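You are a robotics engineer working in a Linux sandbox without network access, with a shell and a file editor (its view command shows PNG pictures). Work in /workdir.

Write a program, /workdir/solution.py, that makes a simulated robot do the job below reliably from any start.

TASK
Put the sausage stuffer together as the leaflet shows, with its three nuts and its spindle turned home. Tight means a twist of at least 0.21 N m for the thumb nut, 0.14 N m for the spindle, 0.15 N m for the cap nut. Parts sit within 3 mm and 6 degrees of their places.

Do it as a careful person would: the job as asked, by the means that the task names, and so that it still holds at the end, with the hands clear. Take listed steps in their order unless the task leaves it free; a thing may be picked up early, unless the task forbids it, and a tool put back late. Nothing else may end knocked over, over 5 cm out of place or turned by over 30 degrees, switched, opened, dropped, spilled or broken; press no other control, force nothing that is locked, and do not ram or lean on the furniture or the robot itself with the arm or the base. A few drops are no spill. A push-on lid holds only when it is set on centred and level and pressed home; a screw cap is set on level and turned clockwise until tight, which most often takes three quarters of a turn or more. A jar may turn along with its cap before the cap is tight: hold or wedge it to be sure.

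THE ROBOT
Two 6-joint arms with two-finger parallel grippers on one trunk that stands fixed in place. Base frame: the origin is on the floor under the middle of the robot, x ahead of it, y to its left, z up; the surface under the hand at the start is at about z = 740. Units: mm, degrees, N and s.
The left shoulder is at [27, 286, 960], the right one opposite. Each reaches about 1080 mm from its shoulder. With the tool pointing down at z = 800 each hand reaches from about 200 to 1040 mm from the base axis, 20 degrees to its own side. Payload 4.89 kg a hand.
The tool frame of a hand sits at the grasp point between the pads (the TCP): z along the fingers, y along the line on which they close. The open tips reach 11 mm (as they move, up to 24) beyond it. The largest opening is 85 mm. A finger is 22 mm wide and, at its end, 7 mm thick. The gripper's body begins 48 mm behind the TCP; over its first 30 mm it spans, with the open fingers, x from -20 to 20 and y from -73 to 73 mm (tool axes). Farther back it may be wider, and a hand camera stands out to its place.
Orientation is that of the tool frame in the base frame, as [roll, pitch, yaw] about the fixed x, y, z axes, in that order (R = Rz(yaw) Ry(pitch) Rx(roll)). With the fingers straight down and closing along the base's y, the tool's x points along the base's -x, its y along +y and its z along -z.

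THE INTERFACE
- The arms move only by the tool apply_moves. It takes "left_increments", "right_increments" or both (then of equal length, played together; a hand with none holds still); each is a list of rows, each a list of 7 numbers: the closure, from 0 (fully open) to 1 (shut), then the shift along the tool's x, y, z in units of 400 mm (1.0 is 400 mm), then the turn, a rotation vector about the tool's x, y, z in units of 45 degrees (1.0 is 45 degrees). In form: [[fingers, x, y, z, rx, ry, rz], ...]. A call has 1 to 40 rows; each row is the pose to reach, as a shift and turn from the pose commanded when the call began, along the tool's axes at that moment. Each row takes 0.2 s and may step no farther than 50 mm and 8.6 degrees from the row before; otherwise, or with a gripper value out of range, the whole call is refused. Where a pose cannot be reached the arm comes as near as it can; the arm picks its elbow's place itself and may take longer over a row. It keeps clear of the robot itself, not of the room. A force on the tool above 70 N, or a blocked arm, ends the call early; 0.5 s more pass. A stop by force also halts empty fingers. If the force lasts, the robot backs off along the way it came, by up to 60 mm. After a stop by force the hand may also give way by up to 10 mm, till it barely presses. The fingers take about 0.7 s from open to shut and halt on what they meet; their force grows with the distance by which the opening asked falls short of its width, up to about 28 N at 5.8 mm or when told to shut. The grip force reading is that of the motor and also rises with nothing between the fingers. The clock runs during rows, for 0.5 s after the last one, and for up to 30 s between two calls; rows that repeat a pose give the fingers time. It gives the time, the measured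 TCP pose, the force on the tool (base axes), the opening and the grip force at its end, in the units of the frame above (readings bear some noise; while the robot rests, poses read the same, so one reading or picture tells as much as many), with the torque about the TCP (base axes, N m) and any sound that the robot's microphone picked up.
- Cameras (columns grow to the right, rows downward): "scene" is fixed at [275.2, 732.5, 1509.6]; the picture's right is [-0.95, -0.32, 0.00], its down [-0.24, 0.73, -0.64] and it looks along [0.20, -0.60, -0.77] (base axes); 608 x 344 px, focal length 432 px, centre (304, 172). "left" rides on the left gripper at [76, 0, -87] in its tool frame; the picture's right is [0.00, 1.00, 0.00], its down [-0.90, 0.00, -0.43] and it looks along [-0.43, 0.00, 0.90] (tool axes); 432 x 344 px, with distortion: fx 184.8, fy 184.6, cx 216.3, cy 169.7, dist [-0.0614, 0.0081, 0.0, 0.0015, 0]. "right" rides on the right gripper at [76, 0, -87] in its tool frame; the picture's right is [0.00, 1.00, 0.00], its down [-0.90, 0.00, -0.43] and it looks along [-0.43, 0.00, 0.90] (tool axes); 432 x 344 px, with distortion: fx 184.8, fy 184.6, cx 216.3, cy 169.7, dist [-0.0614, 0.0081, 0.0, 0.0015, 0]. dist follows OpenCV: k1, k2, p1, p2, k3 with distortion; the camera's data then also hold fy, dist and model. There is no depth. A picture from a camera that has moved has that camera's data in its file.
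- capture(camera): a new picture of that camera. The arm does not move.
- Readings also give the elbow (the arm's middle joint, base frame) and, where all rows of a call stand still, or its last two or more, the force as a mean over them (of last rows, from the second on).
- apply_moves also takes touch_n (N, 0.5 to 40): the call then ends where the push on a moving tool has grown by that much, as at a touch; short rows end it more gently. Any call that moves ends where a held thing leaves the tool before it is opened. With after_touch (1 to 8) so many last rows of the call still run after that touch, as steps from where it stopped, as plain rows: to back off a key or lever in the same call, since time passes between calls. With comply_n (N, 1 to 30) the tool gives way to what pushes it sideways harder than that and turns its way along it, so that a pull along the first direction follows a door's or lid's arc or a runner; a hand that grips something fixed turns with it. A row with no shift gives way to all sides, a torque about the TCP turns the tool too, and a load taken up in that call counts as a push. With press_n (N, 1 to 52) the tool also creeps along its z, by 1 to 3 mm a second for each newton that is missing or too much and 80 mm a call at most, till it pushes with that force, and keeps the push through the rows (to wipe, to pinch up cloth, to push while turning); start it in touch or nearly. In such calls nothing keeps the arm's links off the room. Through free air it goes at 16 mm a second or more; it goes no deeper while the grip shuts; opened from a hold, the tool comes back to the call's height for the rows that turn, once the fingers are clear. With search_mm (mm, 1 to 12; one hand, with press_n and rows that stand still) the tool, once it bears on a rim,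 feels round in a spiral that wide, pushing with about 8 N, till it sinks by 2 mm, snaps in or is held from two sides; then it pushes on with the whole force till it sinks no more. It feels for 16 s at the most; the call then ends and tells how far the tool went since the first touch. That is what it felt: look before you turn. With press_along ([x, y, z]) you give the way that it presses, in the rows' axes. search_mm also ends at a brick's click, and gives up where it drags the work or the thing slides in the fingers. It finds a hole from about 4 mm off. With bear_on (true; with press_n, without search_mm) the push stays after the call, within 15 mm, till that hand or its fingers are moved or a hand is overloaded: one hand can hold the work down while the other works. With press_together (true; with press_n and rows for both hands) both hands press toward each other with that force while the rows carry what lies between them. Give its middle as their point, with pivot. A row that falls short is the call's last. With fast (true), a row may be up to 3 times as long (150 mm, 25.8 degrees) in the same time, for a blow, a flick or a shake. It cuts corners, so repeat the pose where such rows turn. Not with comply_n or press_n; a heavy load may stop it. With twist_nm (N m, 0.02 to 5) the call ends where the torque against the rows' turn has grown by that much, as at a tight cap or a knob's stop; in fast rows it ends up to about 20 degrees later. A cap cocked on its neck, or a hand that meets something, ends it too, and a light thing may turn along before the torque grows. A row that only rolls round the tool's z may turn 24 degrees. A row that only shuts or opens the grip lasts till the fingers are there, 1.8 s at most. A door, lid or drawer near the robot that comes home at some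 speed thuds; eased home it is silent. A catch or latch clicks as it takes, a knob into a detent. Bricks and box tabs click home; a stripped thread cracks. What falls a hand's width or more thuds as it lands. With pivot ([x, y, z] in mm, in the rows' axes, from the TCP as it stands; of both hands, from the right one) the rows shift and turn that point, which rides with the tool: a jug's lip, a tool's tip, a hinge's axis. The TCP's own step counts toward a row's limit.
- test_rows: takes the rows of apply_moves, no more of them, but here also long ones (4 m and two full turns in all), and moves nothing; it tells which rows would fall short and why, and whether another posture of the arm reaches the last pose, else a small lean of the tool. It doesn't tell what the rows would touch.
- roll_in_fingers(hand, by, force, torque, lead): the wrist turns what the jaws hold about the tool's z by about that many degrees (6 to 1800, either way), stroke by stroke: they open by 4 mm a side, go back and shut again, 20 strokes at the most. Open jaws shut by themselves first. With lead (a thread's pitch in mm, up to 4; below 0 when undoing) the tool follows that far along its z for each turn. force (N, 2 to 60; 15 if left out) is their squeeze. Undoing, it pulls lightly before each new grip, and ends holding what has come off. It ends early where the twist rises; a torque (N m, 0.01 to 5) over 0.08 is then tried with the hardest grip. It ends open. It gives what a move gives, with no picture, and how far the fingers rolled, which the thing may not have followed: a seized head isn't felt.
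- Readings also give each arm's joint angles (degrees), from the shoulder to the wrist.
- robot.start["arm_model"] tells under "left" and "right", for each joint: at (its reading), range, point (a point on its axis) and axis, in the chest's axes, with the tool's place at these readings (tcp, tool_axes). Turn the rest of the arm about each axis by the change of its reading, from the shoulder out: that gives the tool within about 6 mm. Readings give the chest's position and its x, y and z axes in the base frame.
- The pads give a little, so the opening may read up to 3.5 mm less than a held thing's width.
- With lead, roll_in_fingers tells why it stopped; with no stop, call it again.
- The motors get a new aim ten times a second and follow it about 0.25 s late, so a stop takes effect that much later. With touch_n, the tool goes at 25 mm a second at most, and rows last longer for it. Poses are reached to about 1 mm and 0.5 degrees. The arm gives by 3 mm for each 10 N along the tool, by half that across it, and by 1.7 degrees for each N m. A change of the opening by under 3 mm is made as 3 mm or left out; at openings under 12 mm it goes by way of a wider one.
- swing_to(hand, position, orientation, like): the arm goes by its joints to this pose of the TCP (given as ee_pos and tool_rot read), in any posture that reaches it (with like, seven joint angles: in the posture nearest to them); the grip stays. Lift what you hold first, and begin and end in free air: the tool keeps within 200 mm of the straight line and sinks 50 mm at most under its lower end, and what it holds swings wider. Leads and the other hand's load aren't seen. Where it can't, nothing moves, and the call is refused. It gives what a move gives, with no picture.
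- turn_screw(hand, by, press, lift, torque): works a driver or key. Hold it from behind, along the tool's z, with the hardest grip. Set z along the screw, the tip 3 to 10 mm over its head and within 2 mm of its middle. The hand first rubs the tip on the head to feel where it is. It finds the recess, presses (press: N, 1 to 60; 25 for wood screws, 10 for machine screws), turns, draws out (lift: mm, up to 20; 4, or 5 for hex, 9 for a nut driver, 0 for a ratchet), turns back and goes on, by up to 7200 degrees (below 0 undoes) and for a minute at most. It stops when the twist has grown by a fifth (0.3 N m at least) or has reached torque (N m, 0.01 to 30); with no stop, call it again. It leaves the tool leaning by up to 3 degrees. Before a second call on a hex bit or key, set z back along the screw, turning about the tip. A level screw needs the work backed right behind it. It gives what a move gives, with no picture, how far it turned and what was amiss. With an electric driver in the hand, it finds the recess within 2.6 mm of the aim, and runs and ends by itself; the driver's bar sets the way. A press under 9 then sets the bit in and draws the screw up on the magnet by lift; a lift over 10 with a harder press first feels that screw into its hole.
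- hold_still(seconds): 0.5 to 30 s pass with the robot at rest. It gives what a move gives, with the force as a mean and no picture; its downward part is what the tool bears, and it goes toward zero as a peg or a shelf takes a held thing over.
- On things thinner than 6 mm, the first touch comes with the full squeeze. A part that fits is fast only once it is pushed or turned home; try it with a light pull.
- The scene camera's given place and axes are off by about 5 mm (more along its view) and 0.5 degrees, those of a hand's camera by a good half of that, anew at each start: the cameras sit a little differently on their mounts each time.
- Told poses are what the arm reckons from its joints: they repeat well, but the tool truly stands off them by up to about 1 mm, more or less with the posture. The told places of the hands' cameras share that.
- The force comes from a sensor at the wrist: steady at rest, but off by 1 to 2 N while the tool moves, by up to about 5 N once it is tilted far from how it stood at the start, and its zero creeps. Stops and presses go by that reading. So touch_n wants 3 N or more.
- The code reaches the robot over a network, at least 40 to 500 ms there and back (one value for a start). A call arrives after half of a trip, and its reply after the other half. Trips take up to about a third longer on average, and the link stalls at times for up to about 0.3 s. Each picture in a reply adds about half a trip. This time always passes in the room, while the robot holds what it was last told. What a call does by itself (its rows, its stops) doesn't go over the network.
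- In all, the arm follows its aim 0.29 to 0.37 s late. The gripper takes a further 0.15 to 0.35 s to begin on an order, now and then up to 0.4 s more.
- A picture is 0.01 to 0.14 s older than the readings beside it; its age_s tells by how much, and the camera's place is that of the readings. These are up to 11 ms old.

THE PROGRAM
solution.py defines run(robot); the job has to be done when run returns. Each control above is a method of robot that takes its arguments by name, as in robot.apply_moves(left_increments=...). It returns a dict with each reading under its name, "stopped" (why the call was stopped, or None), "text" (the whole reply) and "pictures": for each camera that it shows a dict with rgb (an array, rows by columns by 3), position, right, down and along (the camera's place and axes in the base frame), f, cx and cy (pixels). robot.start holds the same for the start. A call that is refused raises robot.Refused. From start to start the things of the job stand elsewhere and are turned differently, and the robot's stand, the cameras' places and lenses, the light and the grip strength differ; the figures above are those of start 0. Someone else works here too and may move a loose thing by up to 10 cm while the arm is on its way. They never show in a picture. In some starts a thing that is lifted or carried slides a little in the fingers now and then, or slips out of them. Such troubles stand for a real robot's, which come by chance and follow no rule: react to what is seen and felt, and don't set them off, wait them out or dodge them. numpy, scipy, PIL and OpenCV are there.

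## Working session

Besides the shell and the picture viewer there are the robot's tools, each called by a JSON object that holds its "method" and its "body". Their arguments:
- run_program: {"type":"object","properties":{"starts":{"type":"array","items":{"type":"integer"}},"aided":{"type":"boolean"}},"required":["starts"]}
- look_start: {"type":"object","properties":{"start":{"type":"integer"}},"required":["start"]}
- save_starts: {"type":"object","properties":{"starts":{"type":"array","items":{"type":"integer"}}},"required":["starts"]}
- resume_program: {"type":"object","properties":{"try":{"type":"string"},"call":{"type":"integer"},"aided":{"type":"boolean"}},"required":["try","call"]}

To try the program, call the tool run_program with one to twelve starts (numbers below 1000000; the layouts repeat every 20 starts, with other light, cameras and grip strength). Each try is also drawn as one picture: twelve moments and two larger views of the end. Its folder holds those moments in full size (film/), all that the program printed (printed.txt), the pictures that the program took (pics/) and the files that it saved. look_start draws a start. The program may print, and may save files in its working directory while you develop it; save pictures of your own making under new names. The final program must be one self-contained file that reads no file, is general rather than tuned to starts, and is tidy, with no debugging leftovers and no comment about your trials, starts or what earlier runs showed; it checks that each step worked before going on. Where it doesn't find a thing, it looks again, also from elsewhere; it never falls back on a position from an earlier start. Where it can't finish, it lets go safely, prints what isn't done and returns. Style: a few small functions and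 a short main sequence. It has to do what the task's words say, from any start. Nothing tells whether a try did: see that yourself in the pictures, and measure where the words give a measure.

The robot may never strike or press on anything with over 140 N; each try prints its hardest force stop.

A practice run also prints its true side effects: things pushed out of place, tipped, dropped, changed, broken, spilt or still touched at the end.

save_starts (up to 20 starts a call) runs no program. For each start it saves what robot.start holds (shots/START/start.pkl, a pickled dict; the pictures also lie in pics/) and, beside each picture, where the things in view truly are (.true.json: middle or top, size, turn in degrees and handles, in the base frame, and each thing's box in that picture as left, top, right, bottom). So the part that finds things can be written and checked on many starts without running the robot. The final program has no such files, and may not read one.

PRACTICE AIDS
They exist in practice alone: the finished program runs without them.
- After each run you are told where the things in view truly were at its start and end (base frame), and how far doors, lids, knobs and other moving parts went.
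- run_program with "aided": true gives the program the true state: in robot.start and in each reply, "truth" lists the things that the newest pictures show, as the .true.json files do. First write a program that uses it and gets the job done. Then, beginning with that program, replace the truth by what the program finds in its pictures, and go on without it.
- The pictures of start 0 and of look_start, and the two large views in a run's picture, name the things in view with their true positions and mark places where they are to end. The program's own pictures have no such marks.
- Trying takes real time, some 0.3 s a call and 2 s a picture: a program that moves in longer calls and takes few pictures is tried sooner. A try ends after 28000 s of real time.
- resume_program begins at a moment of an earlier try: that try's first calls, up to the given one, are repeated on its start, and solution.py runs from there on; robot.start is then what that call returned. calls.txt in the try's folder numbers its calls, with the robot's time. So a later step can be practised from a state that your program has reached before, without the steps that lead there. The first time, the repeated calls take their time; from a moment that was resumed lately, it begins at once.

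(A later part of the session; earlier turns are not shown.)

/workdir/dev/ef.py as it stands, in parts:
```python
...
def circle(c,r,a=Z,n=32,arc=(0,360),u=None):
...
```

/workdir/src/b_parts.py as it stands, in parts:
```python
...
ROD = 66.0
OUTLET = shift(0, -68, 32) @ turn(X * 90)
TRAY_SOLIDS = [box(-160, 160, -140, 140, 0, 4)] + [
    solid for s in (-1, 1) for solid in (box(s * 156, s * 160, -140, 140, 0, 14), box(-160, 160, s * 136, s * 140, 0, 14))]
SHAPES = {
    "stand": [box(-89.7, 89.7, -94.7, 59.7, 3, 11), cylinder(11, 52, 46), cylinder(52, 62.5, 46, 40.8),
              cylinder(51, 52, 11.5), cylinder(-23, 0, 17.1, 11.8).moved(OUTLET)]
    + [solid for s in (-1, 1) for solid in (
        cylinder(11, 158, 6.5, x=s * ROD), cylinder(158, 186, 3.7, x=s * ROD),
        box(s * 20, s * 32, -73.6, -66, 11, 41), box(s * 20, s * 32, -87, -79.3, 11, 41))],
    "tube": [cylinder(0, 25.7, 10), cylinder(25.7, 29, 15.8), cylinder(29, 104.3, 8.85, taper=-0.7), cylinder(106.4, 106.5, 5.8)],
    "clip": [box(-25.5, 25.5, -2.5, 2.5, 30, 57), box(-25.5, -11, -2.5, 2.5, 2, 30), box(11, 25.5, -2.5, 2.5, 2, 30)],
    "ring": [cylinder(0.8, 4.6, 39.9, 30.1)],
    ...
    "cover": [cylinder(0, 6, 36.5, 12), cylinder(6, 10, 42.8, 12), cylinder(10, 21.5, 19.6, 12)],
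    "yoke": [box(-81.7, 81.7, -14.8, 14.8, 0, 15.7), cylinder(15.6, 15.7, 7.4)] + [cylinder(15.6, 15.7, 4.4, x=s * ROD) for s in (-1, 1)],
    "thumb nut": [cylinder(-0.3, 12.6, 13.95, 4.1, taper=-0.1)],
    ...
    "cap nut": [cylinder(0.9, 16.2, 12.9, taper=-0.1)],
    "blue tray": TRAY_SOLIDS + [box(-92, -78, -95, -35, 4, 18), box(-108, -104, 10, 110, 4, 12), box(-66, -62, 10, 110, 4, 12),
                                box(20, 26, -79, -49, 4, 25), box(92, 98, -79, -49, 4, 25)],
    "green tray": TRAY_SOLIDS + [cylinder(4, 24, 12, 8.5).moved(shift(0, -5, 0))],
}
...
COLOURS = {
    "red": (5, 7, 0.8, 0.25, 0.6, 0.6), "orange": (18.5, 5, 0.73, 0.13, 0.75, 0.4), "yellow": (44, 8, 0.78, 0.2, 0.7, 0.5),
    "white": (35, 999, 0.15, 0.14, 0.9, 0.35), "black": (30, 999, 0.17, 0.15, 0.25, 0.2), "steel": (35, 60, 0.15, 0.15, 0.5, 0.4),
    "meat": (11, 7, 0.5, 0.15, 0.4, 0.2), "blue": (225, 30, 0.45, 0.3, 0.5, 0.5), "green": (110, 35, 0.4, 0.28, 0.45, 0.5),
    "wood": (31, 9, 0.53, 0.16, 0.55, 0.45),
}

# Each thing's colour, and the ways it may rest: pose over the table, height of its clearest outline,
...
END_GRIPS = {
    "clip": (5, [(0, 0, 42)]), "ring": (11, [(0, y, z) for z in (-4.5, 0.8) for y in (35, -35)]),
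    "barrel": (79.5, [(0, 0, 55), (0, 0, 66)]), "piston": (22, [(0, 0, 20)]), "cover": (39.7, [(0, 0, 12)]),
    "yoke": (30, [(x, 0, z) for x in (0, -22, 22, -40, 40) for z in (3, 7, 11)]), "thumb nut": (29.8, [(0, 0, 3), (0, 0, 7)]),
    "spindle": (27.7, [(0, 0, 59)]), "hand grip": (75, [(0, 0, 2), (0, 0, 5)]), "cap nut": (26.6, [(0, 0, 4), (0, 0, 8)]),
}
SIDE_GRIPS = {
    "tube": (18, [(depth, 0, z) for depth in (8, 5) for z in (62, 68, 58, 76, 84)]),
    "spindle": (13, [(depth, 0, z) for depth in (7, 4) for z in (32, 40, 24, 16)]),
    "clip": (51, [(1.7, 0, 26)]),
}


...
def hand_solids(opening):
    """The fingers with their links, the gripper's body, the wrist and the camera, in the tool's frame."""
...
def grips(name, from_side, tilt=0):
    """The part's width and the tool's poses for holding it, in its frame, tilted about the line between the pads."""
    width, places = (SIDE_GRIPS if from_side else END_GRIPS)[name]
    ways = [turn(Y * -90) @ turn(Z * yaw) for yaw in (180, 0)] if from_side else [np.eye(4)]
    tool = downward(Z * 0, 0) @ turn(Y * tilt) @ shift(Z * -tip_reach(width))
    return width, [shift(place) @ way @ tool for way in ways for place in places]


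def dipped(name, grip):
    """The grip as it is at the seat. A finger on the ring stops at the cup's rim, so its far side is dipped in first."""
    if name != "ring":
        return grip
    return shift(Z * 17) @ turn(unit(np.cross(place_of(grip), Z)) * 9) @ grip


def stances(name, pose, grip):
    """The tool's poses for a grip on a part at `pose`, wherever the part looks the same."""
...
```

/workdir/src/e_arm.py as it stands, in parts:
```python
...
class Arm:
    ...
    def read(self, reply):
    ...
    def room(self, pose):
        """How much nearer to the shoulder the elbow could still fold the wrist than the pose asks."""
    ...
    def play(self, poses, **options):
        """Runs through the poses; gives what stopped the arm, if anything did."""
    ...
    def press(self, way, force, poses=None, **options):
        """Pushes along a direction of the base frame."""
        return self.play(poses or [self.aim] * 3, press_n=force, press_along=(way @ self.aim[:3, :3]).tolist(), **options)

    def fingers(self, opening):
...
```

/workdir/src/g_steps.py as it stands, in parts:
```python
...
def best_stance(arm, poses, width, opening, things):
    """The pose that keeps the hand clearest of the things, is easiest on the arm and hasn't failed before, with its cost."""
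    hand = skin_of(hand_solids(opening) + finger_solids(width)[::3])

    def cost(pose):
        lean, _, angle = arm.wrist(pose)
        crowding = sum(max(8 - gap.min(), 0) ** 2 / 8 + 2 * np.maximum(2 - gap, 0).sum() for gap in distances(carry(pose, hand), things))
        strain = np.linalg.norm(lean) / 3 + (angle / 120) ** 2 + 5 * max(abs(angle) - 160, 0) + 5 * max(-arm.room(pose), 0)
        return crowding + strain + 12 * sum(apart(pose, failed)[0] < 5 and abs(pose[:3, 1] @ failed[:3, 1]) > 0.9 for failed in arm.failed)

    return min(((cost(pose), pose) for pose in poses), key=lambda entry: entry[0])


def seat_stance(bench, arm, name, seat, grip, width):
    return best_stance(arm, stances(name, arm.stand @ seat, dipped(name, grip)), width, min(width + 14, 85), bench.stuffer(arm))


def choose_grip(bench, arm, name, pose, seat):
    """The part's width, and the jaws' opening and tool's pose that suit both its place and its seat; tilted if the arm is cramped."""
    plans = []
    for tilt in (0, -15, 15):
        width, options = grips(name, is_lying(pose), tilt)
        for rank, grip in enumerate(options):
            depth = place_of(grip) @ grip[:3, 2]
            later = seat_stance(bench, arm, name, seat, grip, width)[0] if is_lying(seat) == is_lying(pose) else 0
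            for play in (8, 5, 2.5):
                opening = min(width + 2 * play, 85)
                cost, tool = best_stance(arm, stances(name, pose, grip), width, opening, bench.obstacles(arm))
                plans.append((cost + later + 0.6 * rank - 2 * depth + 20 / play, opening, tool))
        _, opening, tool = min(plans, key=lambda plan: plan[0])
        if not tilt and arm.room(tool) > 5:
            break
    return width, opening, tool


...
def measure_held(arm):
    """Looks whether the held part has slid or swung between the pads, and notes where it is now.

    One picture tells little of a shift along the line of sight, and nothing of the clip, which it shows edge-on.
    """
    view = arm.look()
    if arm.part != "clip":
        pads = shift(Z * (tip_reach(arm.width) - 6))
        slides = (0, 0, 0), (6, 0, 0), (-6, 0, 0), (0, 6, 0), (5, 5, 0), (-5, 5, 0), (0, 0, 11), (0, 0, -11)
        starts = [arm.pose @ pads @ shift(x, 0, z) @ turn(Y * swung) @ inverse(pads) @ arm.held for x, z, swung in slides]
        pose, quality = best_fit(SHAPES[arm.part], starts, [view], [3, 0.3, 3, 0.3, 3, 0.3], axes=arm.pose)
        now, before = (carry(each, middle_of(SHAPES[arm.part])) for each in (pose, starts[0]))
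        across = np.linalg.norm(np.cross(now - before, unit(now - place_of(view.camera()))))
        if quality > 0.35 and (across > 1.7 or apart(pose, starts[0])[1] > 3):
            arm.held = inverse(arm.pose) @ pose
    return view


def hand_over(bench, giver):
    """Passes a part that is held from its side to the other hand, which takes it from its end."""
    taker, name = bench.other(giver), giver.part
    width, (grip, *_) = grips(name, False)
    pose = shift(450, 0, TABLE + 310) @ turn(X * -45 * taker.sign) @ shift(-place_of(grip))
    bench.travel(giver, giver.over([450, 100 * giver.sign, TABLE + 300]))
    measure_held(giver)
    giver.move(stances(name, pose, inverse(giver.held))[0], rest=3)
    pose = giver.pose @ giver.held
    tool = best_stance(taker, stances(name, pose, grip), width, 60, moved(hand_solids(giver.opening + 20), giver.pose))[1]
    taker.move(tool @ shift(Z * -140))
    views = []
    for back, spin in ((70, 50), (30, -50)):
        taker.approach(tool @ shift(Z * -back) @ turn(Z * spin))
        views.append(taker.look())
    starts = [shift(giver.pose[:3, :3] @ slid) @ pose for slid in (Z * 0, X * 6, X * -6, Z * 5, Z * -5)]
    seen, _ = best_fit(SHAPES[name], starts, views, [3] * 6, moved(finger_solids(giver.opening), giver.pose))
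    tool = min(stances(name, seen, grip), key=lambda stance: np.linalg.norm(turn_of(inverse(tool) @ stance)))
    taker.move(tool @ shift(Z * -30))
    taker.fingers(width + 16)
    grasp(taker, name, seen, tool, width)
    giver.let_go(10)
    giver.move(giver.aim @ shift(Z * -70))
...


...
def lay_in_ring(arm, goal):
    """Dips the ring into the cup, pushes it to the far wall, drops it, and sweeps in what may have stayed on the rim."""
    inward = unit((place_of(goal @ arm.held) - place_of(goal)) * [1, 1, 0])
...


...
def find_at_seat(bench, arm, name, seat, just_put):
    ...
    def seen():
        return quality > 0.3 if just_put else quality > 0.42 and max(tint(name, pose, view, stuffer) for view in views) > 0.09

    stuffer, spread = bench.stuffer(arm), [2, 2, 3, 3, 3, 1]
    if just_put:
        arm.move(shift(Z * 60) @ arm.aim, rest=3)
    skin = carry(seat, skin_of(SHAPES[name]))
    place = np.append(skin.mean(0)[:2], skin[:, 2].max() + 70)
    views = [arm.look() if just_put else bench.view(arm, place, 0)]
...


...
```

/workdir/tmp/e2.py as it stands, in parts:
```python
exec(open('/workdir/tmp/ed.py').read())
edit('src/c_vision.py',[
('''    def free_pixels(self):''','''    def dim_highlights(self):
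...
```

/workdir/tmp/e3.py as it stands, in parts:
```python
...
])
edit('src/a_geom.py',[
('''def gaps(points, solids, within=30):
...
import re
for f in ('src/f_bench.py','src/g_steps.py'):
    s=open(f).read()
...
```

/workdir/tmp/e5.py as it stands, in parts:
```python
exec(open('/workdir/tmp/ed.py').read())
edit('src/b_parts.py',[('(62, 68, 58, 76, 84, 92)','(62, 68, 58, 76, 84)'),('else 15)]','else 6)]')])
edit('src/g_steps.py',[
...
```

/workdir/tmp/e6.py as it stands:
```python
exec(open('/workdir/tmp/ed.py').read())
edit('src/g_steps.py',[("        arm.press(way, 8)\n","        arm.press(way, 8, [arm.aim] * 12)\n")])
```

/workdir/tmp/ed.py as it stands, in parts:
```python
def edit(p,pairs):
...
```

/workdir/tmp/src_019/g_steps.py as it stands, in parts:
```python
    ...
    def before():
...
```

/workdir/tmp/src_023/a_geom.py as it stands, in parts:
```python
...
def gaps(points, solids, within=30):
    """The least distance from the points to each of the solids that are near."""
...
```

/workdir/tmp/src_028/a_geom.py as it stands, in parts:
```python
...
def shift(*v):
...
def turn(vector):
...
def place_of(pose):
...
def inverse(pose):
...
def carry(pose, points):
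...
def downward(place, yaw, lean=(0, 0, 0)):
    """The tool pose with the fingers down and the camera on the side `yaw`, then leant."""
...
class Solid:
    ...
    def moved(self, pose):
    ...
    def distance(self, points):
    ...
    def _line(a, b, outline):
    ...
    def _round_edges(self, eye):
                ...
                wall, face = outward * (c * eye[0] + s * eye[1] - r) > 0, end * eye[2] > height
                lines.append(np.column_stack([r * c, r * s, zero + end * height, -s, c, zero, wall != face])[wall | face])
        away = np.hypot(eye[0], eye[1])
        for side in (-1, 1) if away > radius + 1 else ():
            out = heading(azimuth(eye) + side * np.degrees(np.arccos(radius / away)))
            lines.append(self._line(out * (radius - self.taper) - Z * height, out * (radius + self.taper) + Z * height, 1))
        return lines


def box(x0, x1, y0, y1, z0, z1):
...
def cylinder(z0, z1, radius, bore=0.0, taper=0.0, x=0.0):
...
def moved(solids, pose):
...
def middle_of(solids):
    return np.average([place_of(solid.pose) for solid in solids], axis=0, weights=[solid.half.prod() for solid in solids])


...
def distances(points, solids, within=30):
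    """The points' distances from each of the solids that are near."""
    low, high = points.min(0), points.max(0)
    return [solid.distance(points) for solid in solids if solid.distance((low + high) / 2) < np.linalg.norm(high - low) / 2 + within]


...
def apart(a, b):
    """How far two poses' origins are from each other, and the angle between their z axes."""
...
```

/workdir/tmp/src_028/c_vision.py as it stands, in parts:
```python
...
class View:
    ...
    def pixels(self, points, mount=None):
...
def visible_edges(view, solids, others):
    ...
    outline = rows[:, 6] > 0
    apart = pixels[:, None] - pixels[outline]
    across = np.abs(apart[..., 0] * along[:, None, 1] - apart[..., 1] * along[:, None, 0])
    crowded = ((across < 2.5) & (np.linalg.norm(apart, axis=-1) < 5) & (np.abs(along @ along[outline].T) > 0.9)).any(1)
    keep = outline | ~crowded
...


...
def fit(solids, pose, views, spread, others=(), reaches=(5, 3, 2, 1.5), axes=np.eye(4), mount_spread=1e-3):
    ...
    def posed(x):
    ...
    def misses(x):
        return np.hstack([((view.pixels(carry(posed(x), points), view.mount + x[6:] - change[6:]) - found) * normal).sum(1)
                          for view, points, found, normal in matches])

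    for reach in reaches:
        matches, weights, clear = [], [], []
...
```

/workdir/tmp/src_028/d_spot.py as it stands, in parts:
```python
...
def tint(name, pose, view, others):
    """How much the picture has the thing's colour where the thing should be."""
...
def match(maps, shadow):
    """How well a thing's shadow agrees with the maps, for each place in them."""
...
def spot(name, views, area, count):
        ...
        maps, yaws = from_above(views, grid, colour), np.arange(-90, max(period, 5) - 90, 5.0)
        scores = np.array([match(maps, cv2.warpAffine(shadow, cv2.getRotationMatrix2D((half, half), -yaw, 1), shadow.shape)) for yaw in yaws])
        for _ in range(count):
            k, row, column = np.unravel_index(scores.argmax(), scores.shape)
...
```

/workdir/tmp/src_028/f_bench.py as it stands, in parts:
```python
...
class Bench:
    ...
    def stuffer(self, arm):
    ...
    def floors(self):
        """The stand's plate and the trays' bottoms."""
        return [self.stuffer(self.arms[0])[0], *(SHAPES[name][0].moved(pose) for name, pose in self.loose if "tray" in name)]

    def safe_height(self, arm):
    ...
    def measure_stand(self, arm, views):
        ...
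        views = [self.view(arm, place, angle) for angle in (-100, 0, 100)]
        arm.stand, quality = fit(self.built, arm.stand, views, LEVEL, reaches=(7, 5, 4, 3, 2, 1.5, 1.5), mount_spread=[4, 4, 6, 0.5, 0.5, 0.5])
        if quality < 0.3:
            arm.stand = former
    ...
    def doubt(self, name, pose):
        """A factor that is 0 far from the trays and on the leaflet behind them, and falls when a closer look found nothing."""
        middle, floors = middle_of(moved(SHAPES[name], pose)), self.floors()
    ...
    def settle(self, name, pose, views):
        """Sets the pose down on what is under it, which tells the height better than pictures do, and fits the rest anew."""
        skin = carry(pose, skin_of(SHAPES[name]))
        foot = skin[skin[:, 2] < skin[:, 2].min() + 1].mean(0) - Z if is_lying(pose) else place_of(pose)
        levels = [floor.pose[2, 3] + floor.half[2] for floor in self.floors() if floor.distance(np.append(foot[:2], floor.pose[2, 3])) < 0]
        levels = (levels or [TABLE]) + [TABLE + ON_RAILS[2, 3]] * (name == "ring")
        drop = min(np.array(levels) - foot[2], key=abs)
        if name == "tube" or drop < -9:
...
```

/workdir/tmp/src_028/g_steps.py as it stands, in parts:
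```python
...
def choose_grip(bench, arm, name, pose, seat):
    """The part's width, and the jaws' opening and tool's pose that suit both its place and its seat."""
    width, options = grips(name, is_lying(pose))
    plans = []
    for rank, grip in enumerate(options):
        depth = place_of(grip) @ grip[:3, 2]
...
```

```bash
cd /workdir; cp -r src tmp/src_033; cat > tmp/e1.py <<'EOF'
exec(open('/workdir/tmp/ed.py').read())
edit('src/a_geom.py',[
('''                lines.append(np.column_stack([r * c, r * s, zero + end * height, -s, c, zero, wall != face])[wall | face])
''','''                circle = np.column_stack([r * c, r * s, zero + end * height, -s, c, zero, wall != face])
                lines.append(circle[wall | face])
'''),
('''            lines.append(self._line(out * (radius - self.taper) - Z * height, out * (radius + self.taper) + Z * height, 1))
''','''            up = Z * height + out * self.taper
            lines.append(self._line(out * radius - up, out * radius + up, 1))
'''),
('''    return np.average([place_of(solid.pose) for solid in solids], axis=0, weights=[solid.half.prod() for solid in solids])
''','''    sizes = [solid.half.prod() for solid in solids]
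    return np.average([place_of(solid.pose) for solid in solids], axis=0, weights=sizes)
'''),
('''    return [solid.distance(points) for solid in solids if solid.distance((low + high) / 2) < np.linalg.norm(high - low) / 2 + within]
''','''    reach = np.linalg.norm(high - low) / 2 + within
    return [solid.distance(points) for solid in solids if solid.distance((low + high) / 2) < reach]
'''),
])
edit('src/b_parts.py',[
('''TRAY_SOLIDS = [box(-160, 160, -140, 140, 0, 4)] + [
    solid for s in (-1, 1) for solid in (box(s * 156, s * 160, -140, 140, 0, 14), box(-160, 160, s * 136, s * 140, 0, 14))]
''','''TRAY_SOLIDS = [box(-160, 160, -140, 140, 0, 4)] + [solid for s in (-1, 1) for solid in (
    box(s * 156, s * 160, -140, 140, 0, 14), box(-160, 160, s * 136, s * 140, 0, 14))]
'''),
('''cylinder(29, 104.3, 8.85, taper=-0.7), cylinder(106.4''','''cylinder(29, 104.3, 8.85, taper=-0.7),
             cylinder(106.4'''),
('''cylinder(15.6, 15.7, 7.4)] + [cylinder(15.6, 15.7, 4.4, x=s * ROD) for s in (-1, 1)],''','''cylinder(15.6, 15.7, 7.4),
             cylinder(15.6, 15.7, 4.4, x=-ROD), cylinder(15.6, 15.7, 4.4, x=ROD)],'''),
('''box(-108, -104, 10, 110, 4, 12), box(-66, -62, 10, 110, 4, 12),
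                                box(20, 26, -79, -49, 4, 25), box(92, 98, -79, -49, 4, 25)],''','''box(-108, -104, 10, 110, 4, 12),
                                box(-66, -62, 10, 110, 4, 12), box(20, 26, -79, -49, 4, 25),
                                box(92, 98, -79, -49, 4, 25)],'''),
('''    "red": (5, 7, 0.8, 0.25, 0.6, 0.6), "orange": (18.5, 5, 0.73, 0.13, 0.75, 0.4), "yellow": (44, 8, 0.78, 0.2, 0.7, 0.5),
    "white": (35, 999, 0.15, 0.14, 0.9, 0.35), "black": (30, 999, 0.17, 0.15, 0.25, 0.2), "steel": (35, 60, 0.15, 0.15, 0.5, 0.4),
    "meat": (11, 7, 0.5, 0.15, 0.4, 0.2), "blue": (225, 30, 0.45, 0.3, 0.5, 0.5), "green": (110, 35, 0.4, 0.28, 0.45, 0.5),
    "wood": (31, 9, 0.53, 0.16, 0.55, 0.45),
''','''    "red": (5, 7, 0.8, 0.25, 0.6, 0.6), "orange": (18.5, 5, 0.73, 0.13, 0.75, 0.4),
    "yellow": (44, 8, 0.78, 0.2, 0.7, 0.5), "white": (35, 999, 0.15, 0.14, 0.9, 0.35),
    "black": (30, 999, 0.17, 0.15, 0.25, 0.2), "steel": (35, 60, 0.15, 0.15, 0.5, 0.4),
    "meat": (11, 7, 0.5, 0.15, 0.4, 0.2), "blue": (225, 30, 0.45, 0.3, 0.5, 0.5),
    "green": (110, 35, 0.4, 0.28, 0.45, 0.5), "wood": (31, 9, 0.53, 0.16, 0.55, 0.45),
'''),
('''    "clip": (5, [(0, 0, 42)]), "ring": (11, [(0, y, z) for z in (-4.5, 0.8) for y in (35, -35)]),
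    "barrel": (79.5, [(0, 0, 55), (0, 0, 66)]), "piston": (22, [(0, 0, 20)]), "cover": (39.7, [(0, 0, 12)]),
    "yoke": (30, [(x, 0, z) for x in (0, -22, 22, -40, 40) for z in (3, 7, 11)]), "thumb nut": (29.8, [(0, 0, 3), (0, 0, 7)]),
    "spindle": (27.7, [(0, 0, 59)]), "hand grip": (75, [(0, 0, 2), (0, 0, 5)]), "cap nut": (26.6, [(0, 0, 4), (0, 0, 8)]),
''','''    "clip": (5, [(0, 0, 42)]),
    "ring": (11, [(0, y, z) for z in (-4.5, 0.8) for y in (35, -35)]),
    "barrel": (79.5, [(0, 0, 55), (0, 0, 66)]),
    "piston": (22, [(0, 0, 20)]),
    "cover": (39.7, [(0, 0, 12)]),
    "yoke": (30, [(x, 0, z) for x in (0, -22, 22, -40, 40) for z in (3, 7, 11)]),
    "thumb nut": (29.8, [(0, 0, 3), (0, 0, 7)]),
    "spindle": (27.7, [(0, 0, 59)]),
    "hand grip": (75, [(0, 0, 2), (0, 0, 5)]),
    "cap nut": (26.6, [(0, 0, 4), (0, 0, 8)]),
'''),
('''"""The grip as it is at the seat. A finger on the ring stops at the cup's rim, so its far side is dipped in first."""''',
 '''"""The grip as it is at the seat. A finger on the ring stops at the cup's rim, so its far side goes in first."""'''),
('''    tool = downward(Z * 0, 0) @ turn(Y * tilt)''','''    tool = turn(X * 180) @ turn(Y * tilt)'''),
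])
edit('src/c_vision.py',[
('''        return np.hstack([((view.pixels(carry(posed(x), points), view.mount + x[6:] - change[6:]) - found) * normal).sum(1)
                          for view, points, found, normal in matches])
''','''        return np.hstack([
            ((view.pixels(carry(posed(x), points), view.mount + x[6:] - change[6:]) - found) * normal).sum(1)
            for view, points, found, normal in matches])
'''),
('''    apart = pixels[:, None] - pixels[outline]
    across = np.abs(apart[..., 0] * along[:, None, 1] - apart[..., 1] * along[:, None, 0])
    crowded = ((across < 2.5) & (np.linalg.norm(apart, axis=-1) < 5)''','''    gaps = pixels[:, None] - pixels[outline]
    across = np.abs(gaps[..., 0] * along[:, None, 1] - gaps[..., 1] * along[:, None, 0])
    crowded = ((across < 2.5) & (np.linalg.norm(gaps, axis=-1) < 5)'''),
])
edit('src/d_spot.py',[
('''        scores = np.array([match(maps, cv2.warpAffine(shadow, cv2.getRotationMatrix2D((half, half), -yaw, 1), shadow.shape)) for yaw in yaws])
''','''        spins = [cv2.getRotationMatrix2D((half, half), -yaw, 1) for yaw in yaws]
        scores = np.array([match(maps, cv2.warpAffine(shadow, spin, shadow.shape)) for spin in spins])
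'''),
])
edit('src/e_arm.py',[
('''        return self.play(poses or [self.aim] * 3, press_n=force, press_along=(way @ self.aim[:3, :3]).tolist(), **options)
''','''        along = (way @ self.aim[:3, :3]).tolist()
        return self.play(poses or [self.aim] * 3, press_n=force, press_along=along, **options)
'''),
])
edit('src/f_bench.py',[
('''        return [self.stuffer(self.arms[0])[0], *(SHAPES[name][0].moved(pose) for name, pose in self.loose if "tray" in name)]
''','''        trays = [SHAPES[name][0].moved(pose) for name, pose in self.loose if "tray" in name]
        return [self.stuffer(self.arms[0])[0], *trays]
'''),
('''reaches=(7, 5, 4, 3, 2, 1.5, 1.5), mount_spread''','''reaches=(7, 5, 4, 3, 2, 1.5, 1.5),
                                 mount_spread'''),
('''"""A factor that is 0 far from the trays and on the leaflet behind them, and falls when a closer look found nothing."""''',
 '''"""A factor: 0 far from the trays and on the leaflet behind them, small where a closer look found nothing."""'''),
('''"""Sets the pose down on what is under it, which tells the height better than pictures do, and fits the rest anew."""''',
 '''"""Sets the pose down on what is under it, which tells the height best, and fits the rest anew."""'''),
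('''        levels = [floor.pose[2, 3] + floor.half[2] for floor in self.floors() if floor.distance(np.append(foot[:2], floor.pose[2, 3])) < 0]
''','''        levels = [floor.pose[2, 3] + floor.half[2] for floor in self.floors()
                  if floor.distance(np.append(foot[:2], floor.pose[2, 3])) < 0]
'''),
])
edit('src/g_steps.py',[
('''"""The pose that keeps the hand clearest of the things, is easiest on the arm and hasn't failed before, with its cost."""''',
 '''"""The cost and the pose that is clearest of the things, easiest on the arm, and hasn't failed before."""'''),
('''        crowding = sum(max(8 - gap.min(), 0) ** 2 / 8 + 2 * np.maximum(2 - gap, 0).sum() for gap in distances(carry(pose, hand), things))
        strain = np.linalg.norm(lean) / 3 + (angle / 120) ** 2 + 5 * max(abs(angle) - 160, 0) + 5 * max(-arm.room(pose), 0)
        return crowding + strain + 12 * sum(apart(pose, failed)[0] < 5 and abs(pose[:3, 1] @ failed[:3, 1]) > 0.9 for failed in arm.failed)
''','''        crowding = sum(max(8 - gap.min(), 0) ** 2 / 8 + 2 * np.maximum(2 - gap, 0).sum()
                       for gap in distances(carry(pose, hand), things))
        overreach = max(abs(angle) - 160, 0) + max(-arm.room(pose), 0)
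        failures = sum(apart(pose, failed)[0] < 5 and abs(pose[:3, 1] @ failed[:3, 1]) > 0.9 for failed in arm.failed)
        return crowding + np.linalg.norm(lean) / 3 + (angle / 120) ** 2 + 5 * overreach + 12 * failures
'''),
('''    return best_stance(arm, stances(name, arm.stand @ seat, dipped(name, grip)), width, min(width + 14, 85), bench.stuffer(arm))
''','''    poses = stances(name, arm.stand @ seat, dipped(name, grip))
    return best_stance(arm, poses, width, min(width + 14, 85), bench.stuffer(arm))
'''),
('''    """The part's width, and the jaws' opening and tool's pose that suit both its place and its seat; tilted if the arm is cramped."""''',
'''    """The part's width, and the jaws' opening and tool's pose that suit both its place and its seat.

    The tool is tilted only where the part lies too near the shoulder for an upright one.
    """'''),
('''        starts = [arm.pose @ pads @ shift(x, 0, z) @ turn(Y * swung) @ inverse(pads) @ arm.held for x, z, swung in slides]
''','''        starts = [arm.pose @ pads @ shift(x, 0, z) @ turn(Y * swung) @ inverse(pads) @ arm.held
                  for x, z, swung in slides]
'''),
('''    tool = best_stance(taker, stances(name, pose, grip), width, 60, moved(hand_solids(giver.opening + 20), giver.pose))[1]
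''','''    giving_hand = moved(hand_solids(giver.opening + 20), giver.pose)
    tool = best_stance(taker, stances(name, pose, grip), width, 60, giving_hand)[1]
'''),
('''"""Dips the ring into the cup, pushes it to the far wall, drops it, and sweeps in what may have stayed on the rim."""''',
 '''"""Dips the ring into the cup, pushes it to the far wall, lets go, and sweeps in what may be left on the rim."""'''),
('''        return quality > 0.3 if just_put else quality > 0.42 and max(tint(name, pose, view, stuffer) for view in views) > 0.09
''','''        if just_put:
            return quality > 0.3
        return quality > 0.42 and max(tint(name, pose, view, stuffer) for view in views) > 0.09
'''),
])
EOF
python3 tmp/e1.py; awk 'length>120{print FILENAME":"FNR": "length}' src/*.py; ./build.sh; wc solution.py; grep -n "print(" solution.py; python3 - <<'EOF'
import ast,re
s=open('/workdir/solution.py').read(); t=ast.parse(s)
names=[n.name for n in ast.walk(t) if isinstance(n,(ast.FunctionDef,ast.ClassDef))]+[x.id for n in t.body if isinstance(n,ast.Assign) for tg in n.targets for x in ast.walk(tg) if isinstance(x,ast.Name)]
print('unused:',[n for n in names if len(re.findall(r'\b'+n+r'\b',s))<2])
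print(sorted([(n.end_lineno-n.lineno+1,n.name) for n in ast.walk(t) if isinstance(n,ast.FunctionDef)])[-8:])
EOF
cp -r src tmp/src_034
```

```text
 1141  7251 54780 solution.py
1124:            print(f"the {name} isn't in its seat")
1126:            print(mishap)
1135:        print("The sausage stuffer is put together.")
1137:        print(f"Stopped: {reason}. Not put on: {', '.join(bench.wanted)}.")
1141:        print(f"The hands may not be clear: {reason}.")
unused: ['run']
[(20, 'survey'), (21, 'assemble'), (22, 'find_at_seat'), (22, 'spot'), (23, 'line_up'), (23, 'locate'), (26, 'hand_over'), (39, 'fit')]
```

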